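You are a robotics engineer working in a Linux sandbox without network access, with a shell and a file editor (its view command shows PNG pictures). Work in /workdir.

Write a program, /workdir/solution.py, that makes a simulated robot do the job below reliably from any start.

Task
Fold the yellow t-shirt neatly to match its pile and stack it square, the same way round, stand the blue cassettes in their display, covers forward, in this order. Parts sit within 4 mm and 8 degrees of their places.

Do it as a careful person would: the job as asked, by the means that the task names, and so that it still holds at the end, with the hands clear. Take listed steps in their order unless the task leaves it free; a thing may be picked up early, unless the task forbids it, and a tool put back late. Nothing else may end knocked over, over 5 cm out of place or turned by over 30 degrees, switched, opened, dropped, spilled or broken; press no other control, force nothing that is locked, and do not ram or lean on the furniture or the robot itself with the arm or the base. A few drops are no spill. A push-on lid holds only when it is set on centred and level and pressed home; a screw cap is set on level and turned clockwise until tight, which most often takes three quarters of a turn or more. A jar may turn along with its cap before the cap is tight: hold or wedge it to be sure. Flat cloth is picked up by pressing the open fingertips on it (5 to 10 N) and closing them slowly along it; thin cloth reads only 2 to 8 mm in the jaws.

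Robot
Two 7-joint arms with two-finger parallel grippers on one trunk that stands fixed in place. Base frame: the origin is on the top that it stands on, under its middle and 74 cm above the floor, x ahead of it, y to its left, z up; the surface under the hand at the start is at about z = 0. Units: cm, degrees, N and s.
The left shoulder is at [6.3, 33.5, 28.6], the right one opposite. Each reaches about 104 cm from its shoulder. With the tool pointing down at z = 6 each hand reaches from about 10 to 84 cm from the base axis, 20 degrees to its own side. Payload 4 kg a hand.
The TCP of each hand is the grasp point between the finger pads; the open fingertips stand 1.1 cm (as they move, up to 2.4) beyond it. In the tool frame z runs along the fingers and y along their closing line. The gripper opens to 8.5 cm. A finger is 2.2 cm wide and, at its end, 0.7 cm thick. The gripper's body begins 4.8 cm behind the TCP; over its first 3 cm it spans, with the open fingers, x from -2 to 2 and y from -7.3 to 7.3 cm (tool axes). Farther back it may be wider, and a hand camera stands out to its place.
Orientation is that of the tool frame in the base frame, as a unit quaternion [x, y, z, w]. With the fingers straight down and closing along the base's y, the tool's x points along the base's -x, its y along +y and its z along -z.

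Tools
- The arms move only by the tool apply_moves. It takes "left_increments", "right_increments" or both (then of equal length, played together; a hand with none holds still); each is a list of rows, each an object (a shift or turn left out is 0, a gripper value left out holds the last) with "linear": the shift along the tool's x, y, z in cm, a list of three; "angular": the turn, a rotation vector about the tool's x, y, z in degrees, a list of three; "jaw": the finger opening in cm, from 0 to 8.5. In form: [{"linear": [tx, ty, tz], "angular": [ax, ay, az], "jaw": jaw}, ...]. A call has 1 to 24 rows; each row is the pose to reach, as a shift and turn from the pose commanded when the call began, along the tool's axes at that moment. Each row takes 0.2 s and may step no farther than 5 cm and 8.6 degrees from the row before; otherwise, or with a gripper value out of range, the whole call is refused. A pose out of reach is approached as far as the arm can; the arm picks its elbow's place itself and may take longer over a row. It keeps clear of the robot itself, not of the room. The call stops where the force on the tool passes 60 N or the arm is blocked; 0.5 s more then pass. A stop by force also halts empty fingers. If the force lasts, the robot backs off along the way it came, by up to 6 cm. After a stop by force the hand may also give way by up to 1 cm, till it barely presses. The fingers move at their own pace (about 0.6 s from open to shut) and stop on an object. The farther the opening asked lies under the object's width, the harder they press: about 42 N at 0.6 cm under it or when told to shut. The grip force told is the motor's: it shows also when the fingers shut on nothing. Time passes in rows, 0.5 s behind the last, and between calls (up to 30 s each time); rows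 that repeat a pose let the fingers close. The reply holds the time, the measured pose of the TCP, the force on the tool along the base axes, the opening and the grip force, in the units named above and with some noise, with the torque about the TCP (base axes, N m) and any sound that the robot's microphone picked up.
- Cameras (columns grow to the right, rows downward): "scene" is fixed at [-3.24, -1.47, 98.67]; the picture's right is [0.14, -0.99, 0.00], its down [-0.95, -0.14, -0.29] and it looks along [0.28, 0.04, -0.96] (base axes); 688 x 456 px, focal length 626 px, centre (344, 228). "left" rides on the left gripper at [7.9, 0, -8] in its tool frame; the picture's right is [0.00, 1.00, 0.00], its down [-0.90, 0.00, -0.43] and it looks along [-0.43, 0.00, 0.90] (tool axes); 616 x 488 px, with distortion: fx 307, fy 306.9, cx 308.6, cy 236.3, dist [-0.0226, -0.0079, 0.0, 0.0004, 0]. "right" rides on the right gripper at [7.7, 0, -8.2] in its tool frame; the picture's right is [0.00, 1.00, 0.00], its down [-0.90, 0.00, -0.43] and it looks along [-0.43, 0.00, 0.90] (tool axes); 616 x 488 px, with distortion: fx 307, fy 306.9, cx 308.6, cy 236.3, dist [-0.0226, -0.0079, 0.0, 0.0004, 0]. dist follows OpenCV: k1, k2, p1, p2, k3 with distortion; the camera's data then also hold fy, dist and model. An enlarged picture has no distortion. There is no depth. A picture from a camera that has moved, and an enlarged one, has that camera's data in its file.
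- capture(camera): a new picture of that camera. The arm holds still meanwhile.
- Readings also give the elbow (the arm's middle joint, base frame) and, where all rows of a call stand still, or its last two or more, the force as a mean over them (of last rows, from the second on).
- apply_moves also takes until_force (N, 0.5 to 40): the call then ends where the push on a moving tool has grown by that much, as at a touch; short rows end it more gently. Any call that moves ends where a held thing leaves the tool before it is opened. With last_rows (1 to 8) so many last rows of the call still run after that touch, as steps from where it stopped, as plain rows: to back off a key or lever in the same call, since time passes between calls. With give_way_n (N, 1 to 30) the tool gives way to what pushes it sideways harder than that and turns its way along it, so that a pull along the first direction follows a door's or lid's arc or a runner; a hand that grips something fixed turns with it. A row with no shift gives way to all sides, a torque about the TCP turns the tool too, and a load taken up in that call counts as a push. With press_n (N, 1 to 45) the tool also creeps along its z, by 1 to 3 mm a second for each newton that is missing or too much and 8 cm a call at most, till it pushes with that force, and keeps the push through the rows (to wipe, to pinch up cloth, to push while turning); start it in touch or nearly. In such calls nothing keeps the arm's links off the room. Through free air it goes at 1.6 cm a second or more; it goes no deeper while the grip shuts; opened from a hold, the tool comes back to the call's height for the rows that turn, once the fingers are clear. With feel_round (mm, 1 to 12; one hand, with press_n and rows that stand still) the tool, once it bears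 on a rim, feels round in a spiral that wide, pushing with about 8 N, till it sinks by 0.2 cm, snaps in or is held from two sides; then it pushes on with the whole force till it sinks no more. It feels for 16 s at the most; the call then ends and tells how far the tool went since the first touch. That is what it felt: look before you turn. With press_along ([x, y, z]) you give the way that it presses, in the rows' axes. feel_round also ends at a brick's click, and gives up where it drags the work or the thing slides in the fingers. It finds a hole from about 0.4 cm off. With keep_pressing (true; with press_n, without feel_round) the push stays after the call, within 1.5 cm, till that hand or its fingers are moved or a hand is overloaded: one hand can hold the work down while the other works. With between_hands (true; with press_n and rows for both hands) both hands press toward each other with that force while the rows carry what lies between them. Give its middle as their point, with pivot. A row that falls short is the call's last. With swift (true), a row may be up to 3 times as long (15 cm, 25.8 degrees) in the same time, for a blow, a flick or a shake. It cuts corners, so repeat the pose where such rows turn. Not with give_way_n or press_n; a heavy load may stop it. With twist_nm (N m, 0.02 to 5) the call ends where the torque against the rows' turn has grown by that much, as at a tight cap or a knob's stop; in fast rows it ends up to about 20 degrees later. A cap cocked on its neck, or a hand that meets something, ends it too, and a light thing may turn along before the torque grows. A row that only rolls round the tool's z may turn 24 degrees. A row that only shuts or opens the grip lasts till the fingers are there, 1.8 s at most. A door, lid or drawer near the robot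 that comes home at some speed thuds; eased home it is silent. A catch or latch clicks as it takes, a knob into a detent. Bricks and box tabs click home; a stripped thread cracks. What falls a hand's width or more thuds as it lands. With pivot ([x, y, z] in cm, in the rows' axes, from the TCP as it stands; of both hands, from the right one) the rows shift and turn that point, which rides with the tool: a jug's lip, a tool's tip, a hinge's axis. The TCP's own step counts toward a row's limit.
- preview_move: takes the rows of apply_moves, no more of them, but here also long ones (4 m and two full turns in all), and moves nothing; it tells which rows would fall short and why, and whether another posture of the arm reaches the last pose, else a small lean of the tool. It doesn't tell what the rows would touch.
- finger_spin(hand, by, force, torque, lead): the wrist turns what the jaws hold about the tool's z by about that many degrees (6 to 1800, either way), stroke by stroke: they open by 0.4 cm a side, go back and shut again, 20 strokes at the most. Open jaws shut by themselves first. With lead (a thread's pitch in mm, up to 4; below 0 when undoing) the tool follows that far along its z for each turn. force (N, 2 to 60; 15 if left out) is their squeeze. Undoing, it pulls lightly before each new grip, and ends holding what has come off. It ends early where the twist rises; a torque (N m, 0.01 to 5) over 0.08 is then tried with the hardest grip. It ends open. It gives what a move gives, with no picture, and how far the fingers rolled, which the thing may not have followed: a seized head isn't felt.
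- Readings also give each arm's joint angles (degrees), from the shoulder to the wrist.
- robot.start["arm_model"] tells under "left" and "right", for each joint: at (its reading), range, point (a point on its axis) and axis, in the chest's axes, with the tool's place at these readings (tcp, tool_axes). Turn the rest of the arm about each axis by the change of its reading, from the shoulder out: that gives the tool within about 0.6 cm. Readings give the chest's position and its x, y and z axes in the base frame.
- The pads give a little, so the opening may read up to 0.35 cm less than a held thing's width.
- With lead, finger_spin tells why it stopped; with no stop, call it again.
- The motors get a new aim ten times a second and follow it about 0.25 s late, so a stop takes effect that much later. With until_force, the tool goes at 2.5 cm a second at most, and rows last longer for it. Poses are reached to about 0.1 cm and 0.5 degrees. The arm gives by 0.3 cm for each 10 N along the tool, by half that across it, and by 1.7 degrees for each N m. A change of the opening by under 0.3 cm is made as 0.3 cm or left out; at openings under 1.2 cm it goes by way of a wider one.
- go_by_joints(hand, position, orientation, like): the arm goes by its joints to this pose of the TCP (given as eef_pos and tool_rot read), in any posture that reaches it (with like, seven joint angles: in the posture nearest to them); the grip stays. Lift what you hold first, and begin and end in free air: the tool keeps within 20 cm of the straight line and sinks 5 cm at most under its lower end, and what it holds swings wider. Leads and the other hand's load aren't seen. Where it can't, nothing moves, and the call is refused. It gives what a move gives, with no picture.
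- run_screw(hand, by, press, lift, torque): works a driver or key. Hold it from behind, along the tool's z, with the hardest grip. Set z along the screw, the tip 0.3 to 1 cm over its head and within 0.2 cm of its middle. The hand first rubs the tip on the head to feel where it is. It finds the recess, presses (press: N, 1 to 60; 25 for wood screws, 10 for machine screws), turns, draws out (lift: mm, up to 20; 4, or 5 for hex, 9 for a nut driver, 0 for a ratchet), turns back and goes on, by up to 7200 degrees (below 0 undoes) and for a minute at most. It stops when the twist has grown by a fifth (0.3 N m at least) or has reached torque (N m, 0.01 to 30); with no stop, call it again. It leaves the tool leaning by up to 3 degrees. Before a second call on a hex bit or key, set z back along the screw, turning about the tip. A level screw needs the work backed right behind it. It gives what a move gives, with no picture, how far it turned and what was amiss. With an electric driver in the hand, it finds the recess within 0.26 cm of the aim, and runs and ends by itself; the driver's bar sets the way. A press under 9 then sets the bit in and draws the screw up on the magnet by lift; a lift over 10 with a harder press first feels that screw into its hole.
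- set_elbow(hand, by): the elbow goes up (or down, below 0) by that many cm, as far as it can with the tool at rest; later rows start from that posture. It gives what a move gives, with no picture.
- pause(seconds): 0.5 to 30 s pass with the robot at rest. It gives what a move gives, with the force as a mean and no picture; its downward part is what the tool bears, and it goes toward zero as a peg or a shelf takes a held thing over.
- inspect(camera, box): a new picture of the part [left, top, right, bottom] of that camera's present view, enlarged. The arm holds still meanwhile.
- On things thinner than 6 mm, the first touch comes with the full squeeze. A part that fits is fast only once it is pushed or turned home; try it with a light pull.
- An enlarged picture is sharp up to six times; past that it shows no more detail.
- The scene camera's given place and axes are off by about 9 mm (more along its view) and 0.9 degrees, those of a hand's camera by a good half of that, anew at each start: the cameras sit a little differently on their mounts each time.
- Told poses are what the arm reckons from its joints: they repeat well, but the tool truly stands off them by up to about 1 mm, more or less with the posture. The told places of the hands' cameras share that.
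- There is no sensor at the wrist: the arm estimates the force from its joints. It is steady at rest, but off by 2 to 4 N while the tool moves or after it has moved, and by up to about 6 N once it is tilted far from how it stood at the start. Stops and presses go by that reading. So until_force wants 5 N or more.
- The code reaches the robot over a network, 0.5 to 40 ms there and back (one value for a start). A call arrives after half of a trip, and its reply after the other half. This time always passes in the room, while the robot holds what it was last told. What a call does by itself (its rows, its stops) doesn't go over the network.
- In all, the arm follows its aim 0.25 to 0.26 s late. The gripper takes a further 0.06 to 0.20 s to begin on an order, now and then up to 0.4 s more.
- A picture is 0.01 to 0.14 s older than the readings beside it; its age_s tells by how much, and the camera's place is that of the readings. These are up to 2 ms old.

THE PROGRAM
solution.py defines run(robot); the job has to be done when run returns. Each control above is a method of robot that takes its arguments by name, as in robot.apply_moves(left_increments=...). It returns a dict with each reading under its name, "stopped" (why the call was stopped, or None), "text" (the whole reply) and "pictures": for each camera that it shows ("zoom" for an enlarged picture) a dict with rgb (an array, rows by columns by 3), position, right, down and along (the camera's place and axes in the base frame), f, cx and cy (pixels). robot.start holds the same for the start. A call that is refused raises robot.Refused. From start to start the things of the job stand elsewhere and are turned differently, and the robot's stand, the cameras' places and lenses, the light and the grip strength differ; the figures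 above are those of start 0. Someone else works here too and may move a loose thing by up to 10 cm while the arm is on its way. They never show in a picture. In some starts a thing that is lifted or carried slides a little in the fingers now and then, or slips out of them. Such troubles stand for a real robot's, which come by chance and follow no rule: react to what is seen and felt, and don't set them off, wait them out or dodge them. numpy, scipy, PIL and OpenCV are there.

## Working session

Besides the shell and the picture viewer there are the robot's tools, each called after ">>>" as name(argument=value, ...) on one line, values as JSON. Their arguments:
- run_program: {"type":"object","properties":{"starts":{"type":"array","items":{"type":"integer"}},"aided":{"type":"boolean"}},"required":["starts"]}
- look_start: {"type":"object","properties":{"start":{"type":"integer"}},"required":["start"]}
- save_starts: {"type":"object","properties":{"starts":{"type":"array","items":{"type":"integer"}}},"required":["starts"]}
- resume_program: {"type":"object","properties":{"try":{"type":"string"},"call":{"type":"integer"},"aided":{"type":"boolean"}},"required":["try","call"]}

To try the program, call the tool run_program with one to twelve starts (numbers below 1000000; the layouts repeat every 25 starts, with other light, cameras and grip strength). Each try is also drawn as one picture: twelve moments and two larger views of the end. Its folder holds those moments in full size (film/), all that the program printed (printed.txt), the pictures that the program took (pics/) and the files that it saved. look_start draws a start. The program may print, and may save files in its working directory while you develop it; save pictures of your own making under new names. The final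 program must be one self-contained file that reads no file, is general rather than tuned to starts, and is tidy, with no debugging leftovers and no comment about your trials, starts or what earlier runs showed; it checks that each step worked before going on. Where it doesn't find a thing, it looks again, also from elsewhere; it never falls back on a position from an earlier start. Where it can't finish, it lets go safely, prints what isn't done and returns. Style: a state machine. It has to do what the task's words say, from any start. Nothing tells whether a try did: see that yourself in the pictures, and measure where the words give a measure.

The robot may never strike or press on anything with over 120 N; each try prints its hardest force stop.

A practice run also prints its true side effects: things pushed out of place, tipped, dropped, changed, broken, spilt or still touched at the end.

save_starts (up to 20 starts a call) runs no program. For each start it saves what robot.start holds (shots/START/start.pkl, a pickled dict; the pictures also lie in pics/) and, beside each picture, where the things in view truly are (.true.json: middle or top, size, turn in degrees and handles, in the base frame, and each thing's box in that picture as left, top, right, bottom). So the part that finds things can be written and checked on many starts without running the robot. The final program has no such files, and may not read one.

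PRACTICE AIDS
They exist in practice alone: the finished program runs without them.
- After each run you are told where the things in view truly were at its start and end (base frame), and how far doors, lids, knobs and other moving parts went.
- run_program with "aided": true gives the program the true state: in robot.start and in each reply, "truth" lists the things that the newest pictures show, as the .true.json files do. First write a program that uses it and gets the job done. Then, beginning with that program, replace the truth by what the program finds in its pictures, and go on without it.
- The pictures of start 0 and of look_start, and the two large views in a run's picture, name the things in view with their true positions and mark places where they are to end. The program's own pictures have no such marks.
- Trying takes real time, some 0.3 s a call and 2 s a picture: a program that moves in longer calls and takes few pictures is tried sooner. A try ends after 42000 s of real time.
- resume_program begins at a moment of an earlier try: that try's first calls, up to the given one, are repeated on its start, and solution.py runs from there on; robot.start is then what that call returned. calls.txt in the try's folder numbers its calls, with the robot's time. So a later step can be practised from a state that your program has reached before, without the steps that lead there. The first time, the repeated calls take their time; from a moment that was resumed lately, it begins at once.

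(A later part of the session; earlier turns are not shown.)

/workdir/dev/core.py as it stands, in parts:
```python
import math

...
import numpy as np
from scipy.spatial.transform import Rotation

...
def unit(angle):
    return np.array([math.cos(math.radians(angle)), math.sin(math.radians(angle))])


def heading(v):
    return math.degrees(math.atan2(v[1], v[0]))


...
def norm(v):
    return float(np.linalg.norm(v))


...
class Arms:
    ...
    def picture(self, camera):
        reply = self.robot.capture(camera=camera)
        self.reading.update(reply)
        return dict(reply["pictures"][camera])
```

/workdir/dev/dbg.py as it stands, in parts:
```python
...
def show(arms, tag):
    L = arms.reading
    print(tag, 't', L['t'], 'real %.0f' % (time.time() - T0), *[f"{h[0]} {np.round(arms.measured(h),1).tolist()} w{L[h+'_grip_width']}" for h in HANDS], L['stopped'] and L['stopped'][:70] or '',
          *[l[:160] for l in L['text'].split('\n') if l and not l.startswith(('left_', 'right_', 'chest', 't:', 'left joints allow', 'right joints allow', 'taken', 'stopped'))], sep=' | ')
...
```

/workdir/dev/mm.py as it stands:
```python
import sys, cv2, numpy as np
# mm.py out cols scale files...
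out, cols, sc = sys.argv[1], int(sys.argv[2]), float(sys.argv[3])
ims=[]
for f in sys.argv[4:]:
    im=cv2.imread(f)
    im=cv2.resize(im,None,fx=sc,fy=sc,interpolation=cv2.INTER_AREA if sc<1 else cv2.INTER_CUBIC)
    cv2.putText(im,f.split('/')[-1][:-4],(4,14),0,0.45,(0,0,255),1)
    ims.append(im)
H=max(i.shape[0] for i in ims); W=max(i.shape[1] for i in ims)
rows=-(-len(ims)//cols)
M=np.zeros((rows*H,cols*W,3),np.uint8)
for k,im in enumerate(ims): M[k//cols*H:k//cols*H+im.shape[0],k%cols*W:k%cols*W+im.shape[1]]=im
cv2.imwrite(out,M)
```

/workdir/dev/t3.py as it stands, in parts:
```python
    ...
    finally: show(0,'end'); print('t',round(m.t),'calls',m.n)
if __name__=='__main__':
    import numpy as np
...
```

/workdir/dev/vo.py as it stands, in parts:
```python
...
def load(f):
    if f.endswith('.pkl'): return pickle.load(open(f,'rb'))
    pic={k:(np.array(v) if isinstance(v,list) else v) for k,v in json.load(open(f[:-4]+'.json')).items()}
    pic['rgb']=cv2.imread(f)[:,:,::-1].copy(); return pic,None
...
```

```bash
cd /workdir
python3 - <<'E'
import pickle,cv2
L=[('0','cal0'),('0','cal1'),('0','cal2'),('0','cal3'),('0','above1'),('0','grip3'),('0','over3'),('0','done'),('7','done'),('5','pick1'),('9','over2'),('0','standzoom')]
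for i,(s,n) in enumerate(L):
    pic,tr=pickle.load(open(f'runs/011_start{s}/{n}.pkl','rb')); cv2.imwrite(f'/tmp/p{i:02d}_{s}{n}.png',cv2.resize(pic['rgb'][:,:,::-1],(616,488)))
print(pic['rgb'].shape,{k:v for k,v in pic.items() if k!='rgb'})
E
python3 dev/mm.py dev/v.png 4 0.8 /tmp/p??_*.png; rm /tmp/p??_*.png
```

```text
(488, 616, 3) {'position': array([ 24.79, -18.52,  26.18]), 'right': array([-1.    , -0.0032,  0.0037]), 'down': array([-0.0032,  1.    ,  0.0042]), 'along': array([-0.0037,  0.0042, -1.    ]), 'f': 675.1, 'cx': 309.5, 'cy': 280.1, 'age_s': 0.121}
```

View /workdir/dev/v.png

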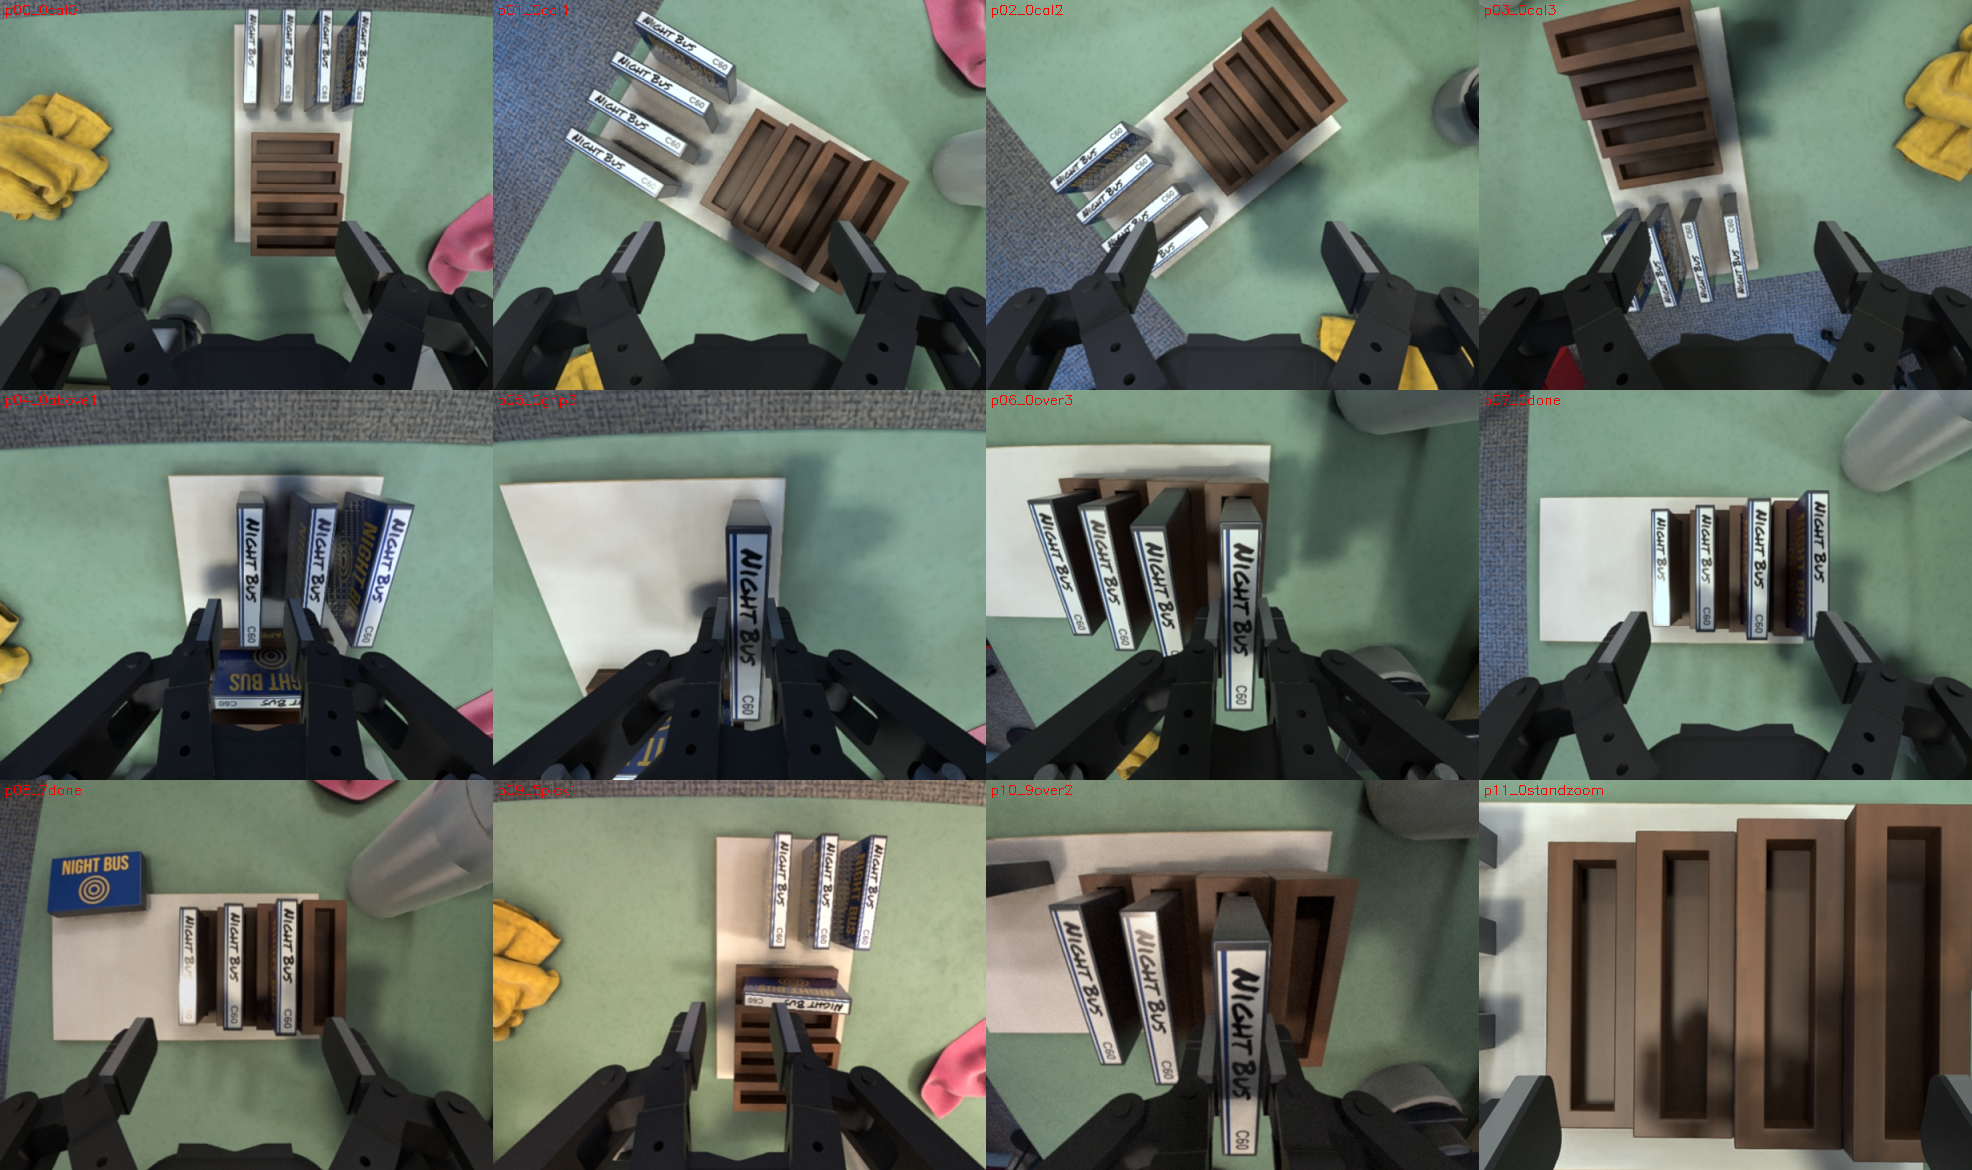

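```bash
cd /workdir; cat > dev/cam.py <<'E'


class Picture:
    """A hand camera's picture, with the camera's place corrected by the error of its mount."""

    def __init__(self, data, mount=np.zeros(6)):
        self.rgb = data["rgb"]
        self.lens = np.array([[data["f"], 0, data["cx"]], [0, data.get("fy", data["f"]), data["cy"]], [0, 0, 1.0]])
        self.dist = np.array(data.get("dist", np.zeros(5)), float)
        self.told = (np.array(data["position"], float),
                     Rotation.from_matrix(np.column_stack([data["right"], data["down"], data["along"]])).as_matrix())
        self.eye, self.axes = self.place(mount)

    def place(self, mount):
        eye, axes = self.told
        return eye + axes @ mount[:3], axes @ Rotation.from_rotvec(mount[3:], degrees=True).as_matrix()

    def project(self, points):
        d = (np.asarray(points, np.float32) - self.eye.astype(np.float32)) @ self.axes.astype(np.float32)
        depth = np.maximum(d[..., 2], 1e-2)
        x, y = d[..., 0] / depth, d[..., 1] / depth
        k1, k2, p1, p2, k3 = self.dist.tolist()
        r2 = np.minimum(x * x + y * y, 3.0)
        gain = 1 + r2 * (k1 + r2 * (k2 + r2 * k3))
        x, y = x * gain + 2 * p1 * x * y + p2 * (r2 + 2 * x * x), y * gain + p1 * (r2 + 2 * y * y) + 2 * p2 * x * y
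        (fx, _, cx), (_, fy, cy) = self.lens[:2].tolist()
        return cx + fx * x, cy + fy * y

    def rays(self, pixels):
        """Unit rays through the pixels, in the camera's axes."""
        flat = cv2.undistortPoints(np.asarray(pixels, float).reshape(-1, 1, 2), self.lens, self.dist)[:, 0]
        rays = np.column_stack([flat, np.ones(len(flat))])
        return rays / np.linalg.norm(rays, axis=1, keepdims=True)


def ray_gaps(first, second, rays1, rays2, mount):
    """By how much matched rays of two pictures miss each other, and the height at which they do."""
    (eye1, axes1), (eye2, axes2) = first.place(mount), second.place(mount)
    a, b = rays1 @ axes1.T, rays2 @ axes2.T
    normal = np.cross(a, b)
    sine = np.linalg.norm(normal, axis=1) + 1e-9
    reach = (np.cross(eye2 - eye1, b) * normal).sum(1) / sine ** 2
    return normal @ (eye2 - eye1) / sine, eye1[2] + reach * a[:, 2], sine


def mount_error(pictures):
    """The error of the camera's mount, from things seen in several pictures, and how many matches agree."""
    sift = cv2.SIFT_create(contrastThreshold=0.012, enable_precise_upscale=True)
    found = [sift.detectAndCompute(cv2.cvtColor(p.rgb, cv2.COLOR_RGB2GRAY), None) for p in pictures]
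    pairs = []
    for i, j in itertools.combinations(range(len(pictures)), 2):
        matches = [m for m, n in cv2.BFMatcher().knnMatch(found[i][1], found[j][1], k=2) if m.distance < 0.85 * n.distance]
        rays1 = pictures[i].rays([found[i][0][m.queryIdx].pt for m in matches])
        rays2 = pictures[j].rays([found[j][0][m.trainIdx].pt for m in matches])
        gap, z, sine = ray_gaps(pictures[i], pictures[j], rays1, rays2, np.zeros(6))
        good = (abs(gap) < 2.5) & (z > -8) & (z < 16) & (sine > 0.1)
        pairs.append((pictures[i], pictures[j], rays1[good], rays2[good]))

    def gaps(mount):
        return np.concatenate([ray_gaps(*pair, mount)[0] for pair in pairs])

    mount = np.zeros(6)
    for scale in (0.5, 0.15, 0.05):
        mount = least_squares(lambda m: np.concatenate([gaps(m), 0.04 * m]), mount, loss="cauchy", f_scale=scale).x
    return mount, int((abs(gaps(mount)) < 0.08).sum())
E
sed -i 's/^import math$/import itertools\nimport math/; s/^from scipy.spatial.transform import Rotation/from scipy.optimize import least_squares\nfrom scipy.spatial.transform import Rotation/' dev/core.py
cat > dev/t5.py <<'E'
import pickle,time
exec(open('/workdir/dev/core.py').read()+open('/workdir/dev/cam.py').read())
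np.set_printoptions(precision=2,suppress=True,linewidth=150)
L=lambda s,n:pickle.load(open(f'/workdir/runs/011_start{s}/{n}.pkl','rb'))
M={}
for s in range(12):
    t=time.time(); m,n=mount_error([Picture(L(s,n)[0]) for n in ['cal0','cal1','cal2','cal3']]); t=time.time()-t
    m2,n2=mount_error([Picture(L(s,n)[0]) for n in ['cal0','cal1','cal2','cal3','stand','pick0','above0']])
    print(s,m,n,'%.1f'%t,m2,n2); M[s]=m2
pickle.dump(M,open('/workdir/dev/mounts.pkl','wb'))
E
python3 dev/t5.py
```

```text
0 [-0.21  0.81 -0.62  0.2  -0.3   0.07] 163 0.7 [-0.25  0.75 -0.55  0.14 -0.22 -0.13] 703
1 [ 0.18 -0.07  0.98 -0.04  0.16 -0.05] 284 0.6 [ 0.15 -0.05  0.94  0.    0.27 -0.36] 819
2 [-0.13 -0.1   1.55 -0.07 -0.32  0.21] 261 0.7 [-0.15 -0.1   1.51 -0.07 -0.25 -0.01] 824
3 [ 0.92  0.91  0.57  2.71 -0.92  1.7 ] 147 0.8 [ 0.56 -0.27 -0.1   0.12  0.02  0.29] 773
4 [-0.21 -0.01 -0.61 -0.31 -0.17 -0.1 ] 187 1.0 [-0.24  0.05 -0.36 -0.18 -0.15  0.22] 703
5 [ 0.06 -0.12 -0.31 -0.28  0.26 -0.17] 243 0.8 [ 0.01 -0.12 -0.31 -0.29  0.37 -0.37] 801
6 [ 0.28  0.4  -0.37 -0.1  -0.32 -0.55] 199 0.8 [ 0.29  0.28 -0.41 -0.31 -0.37 -0.29] 715
7 [ 0.35 -0.14 -0.69  0.26  0.32  0.17] 259 0.7 [ 0.28 -0.16 -0.7   0.21  0.48 -0.21] 832
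8 [-0.15  0.52  0.95 -0.13 -0.13  0.17] 247 0.7 [-0.19  0.52  0.98 -0.11 -0.02 -0.13] 864
9 [-0.23 -0.49  0.78 -0.23 -0.01  0.75] 248 0.8 [-0.28 -0.5   0.78 -0.26  0.1   0.55] 843
10 [ 0.15  0.99  1.15  0.2  -0.79  0.71] 263 0.7 [ 0.11  0.97  1.    0.17 -0.65  0.13] 855
11 [-0.44  0.16 -0.57 -0.38  0.23  0.52] 200 0.6 [-0.45  0.19 -0.53 -0.33  0.27  0.53] 799
```

```bash
cd /workdir; cat > dev/t6.py <<'E'
import pickle,time
exec(open('/workdir/dev/core.py').read()+open('/workdir/dev/cam.py').read())
np.set_printoptions(precision=2,suppress=True,linewidth=150)
L=lambda s,n:pickle.load(open(f'/workdir/runs/011_start{s}/{n}.pkl','rb'))
M=pickle.load(open('/workdir/dev/mounts.pkl','rb'))
def patch(pic,o,u,v,a,b,res=0.02):
    A,B=np.meshgrid(np.arange(-a,a,res)+res/2,np.arange(-b,b,res)+res/2)
    U,V=pic.project(o+A[...,None]*u+B[...,None]*v); return cv2.remap(pic.rgb,U,V,cv2.INTER_CUBIC)
e3=lambda a:np.r_[unit(a),0]
rows=[]
for s in [0,2,4,10]:
    _,tr=L(s,'stand'); st=[t for t in tr if 'stand' in t['name']][0]; p=Picture(L(s,'standzoom')[0],M[s]); r=[]
    for k in range(4):
        o=np.r_[st['centre'][:2],3.1+1.6*k]+e3(st['yaw']-90)*(6.3-4.2*k)
        im=patch(p,o,e3(st['yaw']),e3(st['yaw']-90),7,2.6,0.03).copy(); im=np.clip(im*1.6,0,255).astype(np.uint8)
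        for a,b in((6.4,2.1),(5.6,1.0)):
            for i in(-1,1):
                for j in(-1,1): cv2.drawMarker(im,(int((7+i*a)/0.03),int((2.6+j*b)/0.03)),(0,255,0),0,9)
        r.append(im)
    rows.append(np.hstack(r))
r=[]
for s in [0,1,2,3,4,5,8,9]:
    d,tr=L(s,'above0'); c=max([t for t in tr if 'album' in t['name']],key=lambda t:t['centre'][1]); p=Picture(d,M[s])
    im=patch(p,np.r_[c['centre'][:2],7.9],e3(c['yaw']),e3(c['yaw']+90),7,2.6,0.03).copy()
    for i in(-1,1):
        for j in(-1,1): cv2.drawMarker(im,(int((7+i*5.45)/0.03),int((2.6+j*.85)/0.03)),(0,255,0),0,9)
    r.append(im)
rows+=[np.hstack(r[:4]),np.hstack(r[4:])]
cv2.imwrite('/workdir/dev/v.png',np.vstack(rows)[:,:,::-1])
E
python3 dev/t6.py
```

```text
(no output)
```

View /workdir/dev/v.png

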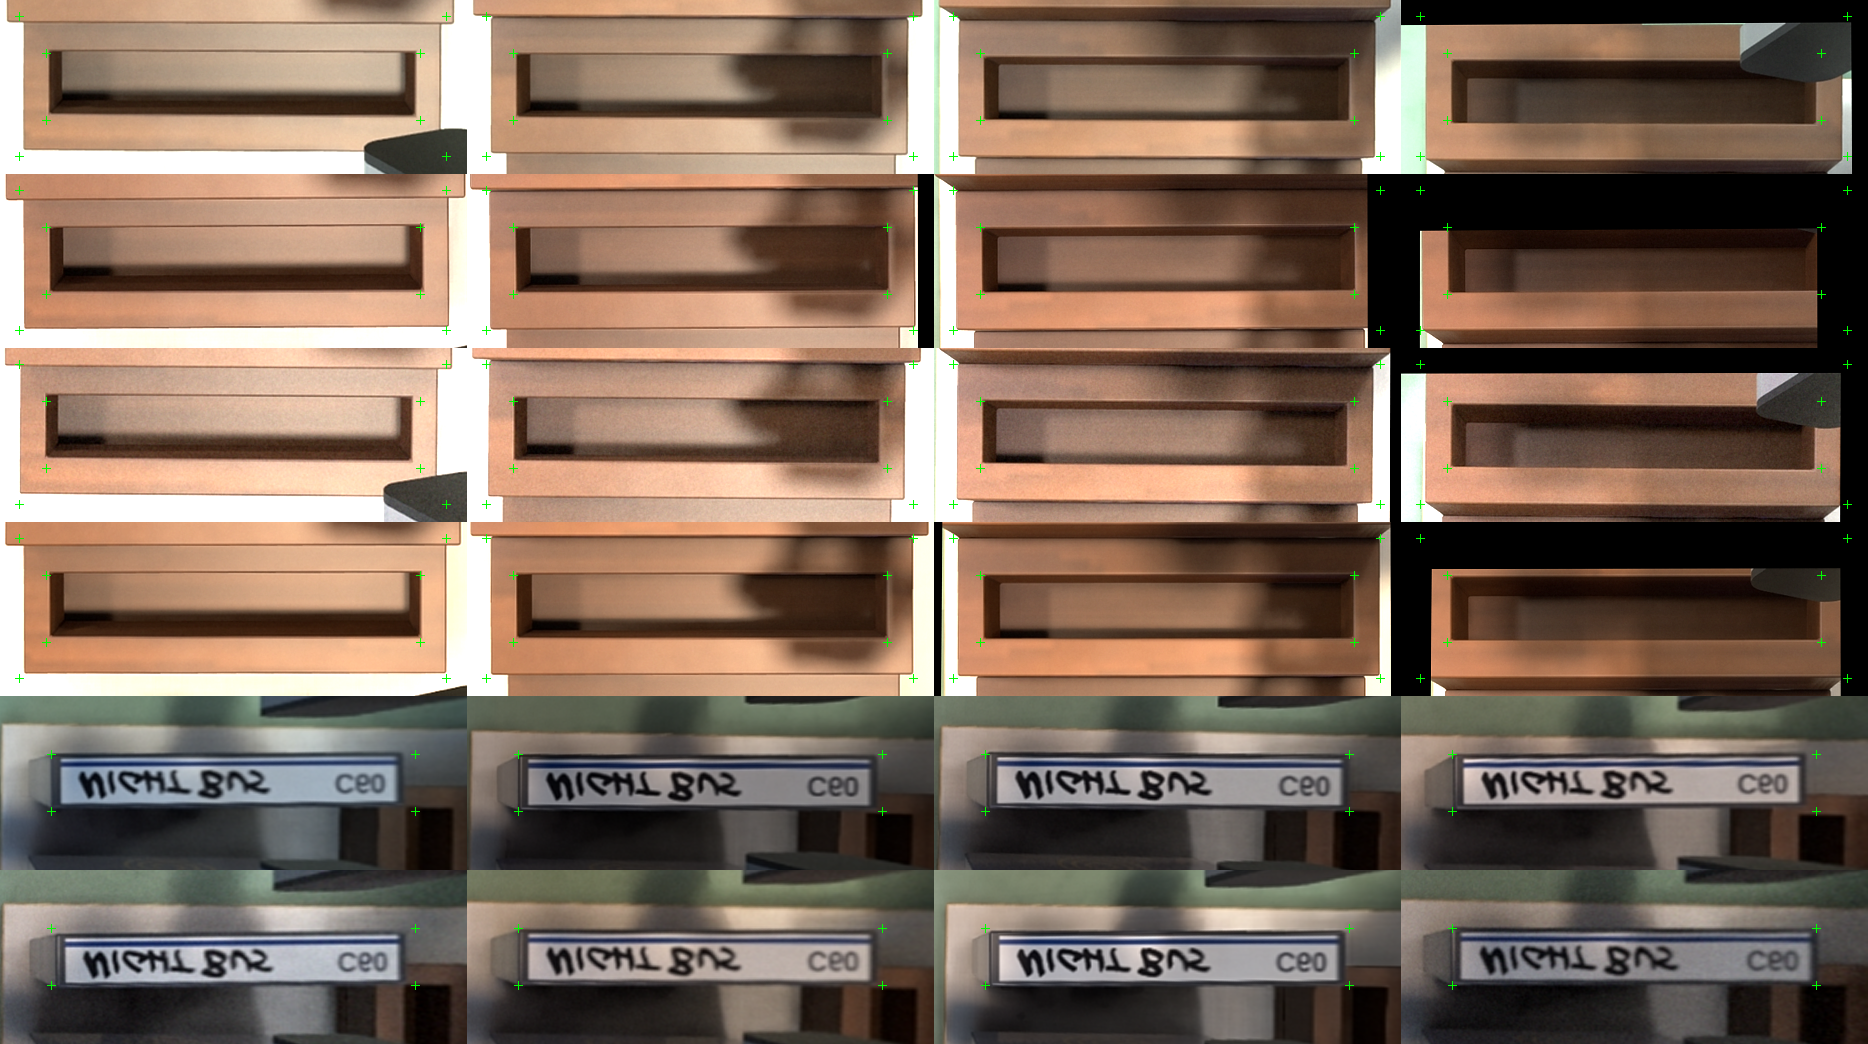

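```bash
cd /workdir; cat > dev/cam.py <<'E'


# ---------------------------------------------------------------- pictures

CAMERA_AHEAD, CAMERA_ABOVE = 7.9, 10.4      # the left hand's camera, from the shut fingertips
FINGER_ROW = 0.03                           # the fingers fill the picture below this slope


def frame(place, yaw=0.0, pitch=0.0, roll=0.0):
    """A 4 x 4 pose: turned about z, then its own y, then its own x."""
    matrix = np.eye(4)
    matrix[:3, :3] = Rotation.from_euler("ZYX", [yaw, pitch, roll], degrees=True).as_matrix()
    matrix[:3, 3] = place
    return matrix


def shifted(change):
    """The 4 x 4 pose of a shift and a rotation vector."""
    matrix = np.eye(4)
    matrix[:3, :3] = Rotation.from_rotvec(change[3:], degrees=True).as_matrix()
    matrix[:3, 3] = change[:3]
    return matrix


class Picture:
    """A hand camera's picture without distortion; `mount` corrects the camera's told place."""

    def __init__(self, data, mount=np.eye(4)):
        self.lens = np.array([[data["f"], 0, data["cx"]], [0, data.get("fy", data["f"]), data["cy"]], [0, 0, 1.0]])
        self.rgb = cv2.undistort(np.ascontiguousarray(data["rgb"]), self.lens, np.array(data.get("dist", [0] * 5), float))
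        self.shade = np.log(cv2.cvtColor(self.rgb, cv2.COLOR_RGB2GRAY).astype(np.float32) + 20)
        self.clear = np.zeros(self.shade.shape, np.uint8)
        self.clear[8:int(data["cy"] + FINGER_ROW * data["f"]), 12:-12] = 1
        self.told = np.eye(4)
        self.told[:3] = np.column_stack([data["right"], data["down"], data["along"], data["position"]])
        self.place = self.told @ mount

    def matrix(self, thing, place=None):
        return self.lens @ (np.linalg.inv(self.place if place is None else place) @ thing)[:3]

    def pixels(self, thing, points, place=None):
        """Where points given in the frame `thing` show."""
        matrix = self.matrix(thing, place)
        seen = np.asarray(points, float) @ matrix[:, :3].T + matrix[:, 3]
        return seen[..., :2] / np.maximum(seen[..., 2:], 1e-2)

    def view(self, image, plane, half, cell):
        """The image laid on the x-y plane of a frame: rows go along x, columns along y."""
        rows, columns = 2 * np.round(np.divide(half, cell)).astype(int) + 1
        cells = np.array([[0, cell, -cell * (rows // 2)], [cell, 0, -cell * (columns // 2)], [0, 0, 0], [0, 0, 1]])
        return cv2.warpPerspective(image, self.matrix(plane) @ cells, (int(columns), int(rows)),
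                                   flags=cv2.INTER_LINEAR | cv2.WARP_INVERSE_MAP)


def search(picture, lines, middle, half, yaws, cell=0.15):
    """Looks for a level pattern of edges. A line is (x, y, z, half its length, axis along which the
    picture gets brighter across it, sign of that). Returns the best score and yaw at each cell."""
    reach = math.hypot(*half) + max(math.hypot(x, y) + length for x, y, _, length, _, _ in lines)
    size = 2 * np.round(np.divide(half, cell)).astype(int) + 1
    best, turn = np.zeros(size, np.float32), np.zeros(size, np.float32)
    shade = cv2.GaussianBlur(picture.shade, (0, 0), 0.7)
    for yaw in yaws:
        slopes, score = {}, 0
        for z in {line[2] for line in lines}:
            plane = frame([*middle, z], yaw)
            view, clear = (picture.view(image, plane, (reach, reach), cell) for image in (shade, picture.clear))
            along = [cv2.Sobel(view, -1, axis, 1 - axis) * clear for axis in (0, 1)]
            strength = np.sqrt(along[0] ** 2 + along[1] ** 2 + 0.3)
            slopes[z] = [slope / strength for slope in along]
        for x, y, z, length, axis, sign in lines:
            count = 2 * int(length / cell) + 1
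            mean = cv2.blur(slopes[z][axis], (1, count) if axis else (count, 1))
            score = score + np.roll(np.clip(sign * mean, -0.2, 1), (-round(x / cell), -round(y / cell)), (0, 1))
        spin = cv2.getRotationMatrix2D((len(score) // 2, len(score) // 2), yaw, 1)
        spin[:, 2] += size[::-1] // 2 - len(score) // 2
        score = cv2.warpAffine(score / len(lines), spin, (int(size[1]), int(size[0])))
        turn[score > best] = yaw
        best = np.maximum(best, score)
    found = []
    while len(found) < 8:
        cell_at = np.unravel_index(best.argmax(), best.shape)
        found.append((float(best[cell_at]), middle + (np.array(cell_at) - size // 2) * cell, float(turn[cell_at])))
        cv2.circle(best, (int(cell_at[1]), int(cell_at[0])), int(1.5 / cell), 0, -1)
    return found


def rectangle(x, y, z, half_x, half_y, sign):
    """The lines of a level rectangle that is brighter (1) or darker (-1) than what lies round it."""
    return ([(x + side * half_x, y, z, half_y * 0.85, 0, -side * sign) for side in (-1, 1)]
            + [(x, y + side * half_y, z, half_x * 0.85, 1, -side * sign) for side in (-1, 1)])


def edge_samples(lines):
    """Points along the lines, with each line's direction and the way across it to the brighter side."""
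    samples = []
    for x, y, z, length, axis, sign in lines:
        along, across = np.eye(3)[1 - axis], sign * np.eye(3)[axis]
        samples += [([x, y, z] + s * along, along, across) for s in np.linspace(-length, length, 5 + int(2 * length))]
    return np.array(samples)


def edges_near(picture, thing, samples, reach):
    """For each sample, the picture's edge within `reach` pixels: its place, its normal, whether it is there."""
    points, along, across = samples.transpose(1, 0, 2)
    at = picture.pixels(thing, points)
    normal = (picture.pixels(thing, points + 0.1 * along) - at)[:, ::-1] * [1, -1]
    normal *= np.sign((normal * (picture.pixels(thing, points + 0.1 * across) - at)).sum(1, keepdims=True))
    normal /= np.linalg.norm(normal, axis=1, keepdims=True) + 1e-9
    steps = np.arange(-reach - 1, reach + 1.1, 0.5)
    grid = at[:, None] + steps[:, None] * normal[:, None]
    profile = np.mean([cv2.remap(picture.shade, (grid + side * normal[:, None, ::-1] * [1, -1]).astype(np.float32), None,
                                 cv2.INTER_LINEAR) for side in (-1, 0, 1)], axis=0)
    slope = profile[:, 3:] - profile[:, :-3]
    peak = slope[:, 1:-1].argmax(axis=1) + 1
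    before, top, after = (slope[np.arange(len(at)), peak + k] for k in (-1, 0, 1))
    there = (top > 0.06) & (top >= before) & (top >= after)
    offset = steps[peak] + 0.75 + 0.25 * (before - after) / np.minimum(before - 2 * top + after, -1e-6)
    clear = cv2.remap(picture.clear, at[None].astype(np.float32), None, cv2.INTER_NEAREST)[0] > 0
    return at + offset[:, None] * normal, normal, there & clear, clear


def fit_edges(pictures, samples, things, slack, mount_slack=np.zeros(6), reaches=(4, 3, 2, 2)):
    """Moves a thing, within about `slack` along and about its own axes, till its edges lie on the pictures'.
    `things` holds a first guess for each picture. Returns its pose, the camera's mount, the share of edges met."""
    slack = np.concatenate([slack, mount_slack])
    free = np.flatnonzero(slack)
    mount = np.linalg.inv(pictures[0].told) @ pictures[0].place
    first, values = things[0], np.zeros(len(free))

    def solution(values):
        change = np.zeros(12)
        change[free] = values * slack[free]
        return first @ shifted(change[:6]), mount @ shifted(change[6:])

    def misses(values):
        thing, mounted = solution(values)
        return np.concatenate([((p.pixels(thing, samples[there, 0], p.told @ mounted) - at[there]) * normal[there]).sum(1)
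                               for p, (at, normal, there, _) in zip(pictures, edges)] + [0.3 * values])

    for reach in reaches:
        edges = [edges_near(p, thing, samples, reach) for p, thing in zip(pictures, things)]
        values = least_squares(misses, values, loss="soft_l1" if reach == reaches[0] else "cauchy", f_scale=0.5).x
        things = [p.place @ np.linalg.inv(p.told @ solution(values)[1]) @ solution(values)[0] for p in pictures]
    met = (abs(misses(values)[:-len(free)]) < 0.8).sum() / max(1, sum(clear.sum() for *_, clear in edges))
    return (*solution(values), met)
E
cat > dev/t6.py <<'E'
import pickle,time
exec(open('/workdir/dev/core.py').read()+open('/workdir/dev/cam.py').read())
np.set_printoptions(precision=2,suppress=True,linewidth=150)
L=lambda s,n:pickle.load(open(f'/workdir/runs/011_start{s}/{n}.pkl','rb'))
M=pickle.load(open('/workdir/dev/mounts.pkl','rb'))
def stand_lines(hx=1.0,hy=5.6,ks=range(4)):
    lines=[]
    for k in ks:
        x,z=6.3-4.2*k,3.1+1.6*k
        lines+=rectangle(x,0,z,hx,hy,-1)
    return lines
if __name__=='__main__':
  MM={}
  for s in range(12):
    names=['cal0','cal1','cal2','cal3','stand']
    P=[Picture(L(s,n)[0]) for n in names]
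    for p in P: p.clear[8:400,12:-12]=1
    st=[t for t in L(s,'stand')[1] if 'stand' in t['name']][0]
    t=time.time(); G=[]
    for p in P:
        f=search(p,stand_lines(),np.array([24.,-19]),(8,8),range(-20,21,3)); G.append(frame([*f[0][1],0],f[0][2]))
    t1=time.time()-t; S=edge_samples(stand_lines())
    G=[fit_edges([p],S,[g],[1,1,1,1,1,2])[0] for p,g in zip(P,G)]
    G0=G[0].copy(); lev=frame([*G0[:2,3],0],heading(G0[:2,0]))
    # joint
    th,m,met=fit_edges(P[:1]+P,S,[lev]+G,[2,2,0,0,0,3],[1,1,1,1,1,1])
    mv=np.r_[m[:3,3],Rotation.from_matrix(m[:3,:3]).as_rotvec(degrees=True)]; MM[s]=m
    print(s,'%.2f %.2f'%(f[0][0],f[1][0]),th[:2,3]-st['centre'][:2],'%.2f'%(heading(th[:2,0])-st['yaw']+90),mv,mv-M[s],'%.2f'%met,'%.1f %.1f'%(t1,time.time()-t))
  pickle.dump(MM,open('/workdir/dev/mounts2.pkl','wb'))
E
python3 dev/t6.py
```

```text
0 0.55 0.54 [-0.92 -1.31] 22.81 [  1.28  -6.41   0.05 -17.38  -3.38 -21.05] [  1.53  -7.16   0.61 -17.51  -3.16 -20.93] 0.30 0.7 1.0
1 0.49 0.44 [0.   0.07] 0.21 [ 0.17 -0.11  0.76 -0.21  0.23 -0.37] [ 0.02 -0.07 -0.19 -0.21 -0.04 -0.01] 0.87 0.7 0.9
2 0.63 0.42 [ 4.02 -0.03] 1.33 [ 0.14 -0.94 -0.17 -2.49 -0.79 -0.84] [ 0.29 -0.84 -1.67 -2.42 -0.54 -0.83] 0.50 0.7 0.9
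3 0.69 0.43 [-0.14  0.06] -0.55 [ 0.77 -0.17 -0.6   0.17 -0.28  0.62] [ 0.21  0.11 -0.49  0.05 -0.31  0.34] 0.76 0.7 0.9
4 0.59 0.50 [-0.11 -0.12] -0.22 [-0.25 -0.08 -0.97 -0.6  -0.06 -0.06] [-0.01 -0.13 -0.61 -0.42  0.09 -0.28] 0.83 0.7 0.9
5 0.77 0.46 [-0.06  0.06] -0.02 [ 0.11 -0.12 -0.54 -0.37  0.19 -0.13] [ 0.1  -0.01 -0.23 -0.08 -0.18  0.24] 0.82 0.7 0.8
6 0.81 0.44 [-0.09 -0.13] 0.19 [ 0.2   0.08 -0.59 -0.72 -0.12 -0.48] [-0.08 -0.2  -0.17 -0.41  0.25 -0.19] 0.83 0.7 0.9
7 0.57 0.52 [-0.11 -0.04] -0.12 [ 0.28 -0.21 -1.    0.06  0.47 -0.03] [-0.   -0.05 -0.29 -0.15 -0.01  0.19] 0.80 0.8 1.0
8 0.54 0.45 [-0.15 -0.01] -0.07 [-0.17  0.45  0.66 -0.35 -0.05 -0.06] [ 0.02 -0.07 -0.32 -0.23 -0.03  0.08] 0.90 0.8 0.9
9 0.49 0.45 [ 3.65 -0.97] 8.67 [ 0.73 -0.09 -0.58  4.32 -0.79 -7.94] [ 1.01  0.41 -1.36  4.58 -0.89 -8.49] 0.42 0.8 1.0
10 0.59 0.43 [-0.04  0.03] -0.04 [ 0.02  0.98  0.72  0.06 -0.46  0.31] [-0.09  0.01 -0.29 -0.11  0.19  0.18] 0.86 0.8 0.9
11 0.67 0.50 [-0.01 -0.  ] 0.35 [-0.41  0.13 -0.87 -0.54  0.2   0.57] [ 0.05 -0.06 -0.34 -0.2  -0.07  0.04] 0.83 0.8 1.0
```

```bash
cd /workdir; ls; ls dev; wc -l dev/*.py
```

```text
dev
pics
runs
shots
solution.py
start0
cam.py
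core.py
dbg.py
e1.py
e2.py
e3.py
e4.py
e5.py
e6.py
kin.py
last.sh
lib0.py
lib1.py
load.txt
m0.png
m12.png
m24.png
mm.py
mock.py
montage.py
mounts.pkl
mounts2.pkl
prim.py
see0.py
t1.py
t2.py
t3.py
t5.py
t6.py
v.png
v0.png
v1.png
vo.py
  145 dev/cam.py
  173 dev/core.py
   17 dev/dbg.py
   13 dev/e1.py
   11 dev/e2.py
   30 dev/e3.py
  106 dev/e4.py
   31 dev/e5.py
   42 dev/e6.py
   46 dev/kin.py
   85 dev/lib0.py
   93 dev/lib1.py
   14 dev/mm.py
   63 dev/mock.py
   20 dev/montage.py
   42 dev/prim.py
   45 dev/see0.py
   11 dev/t1.py
   18 dev/t2.py
   18 dev/t3.py
   10 dev/t5.py
   29 dev/t6.py
   29 dev/vo.py
 1091 total
```

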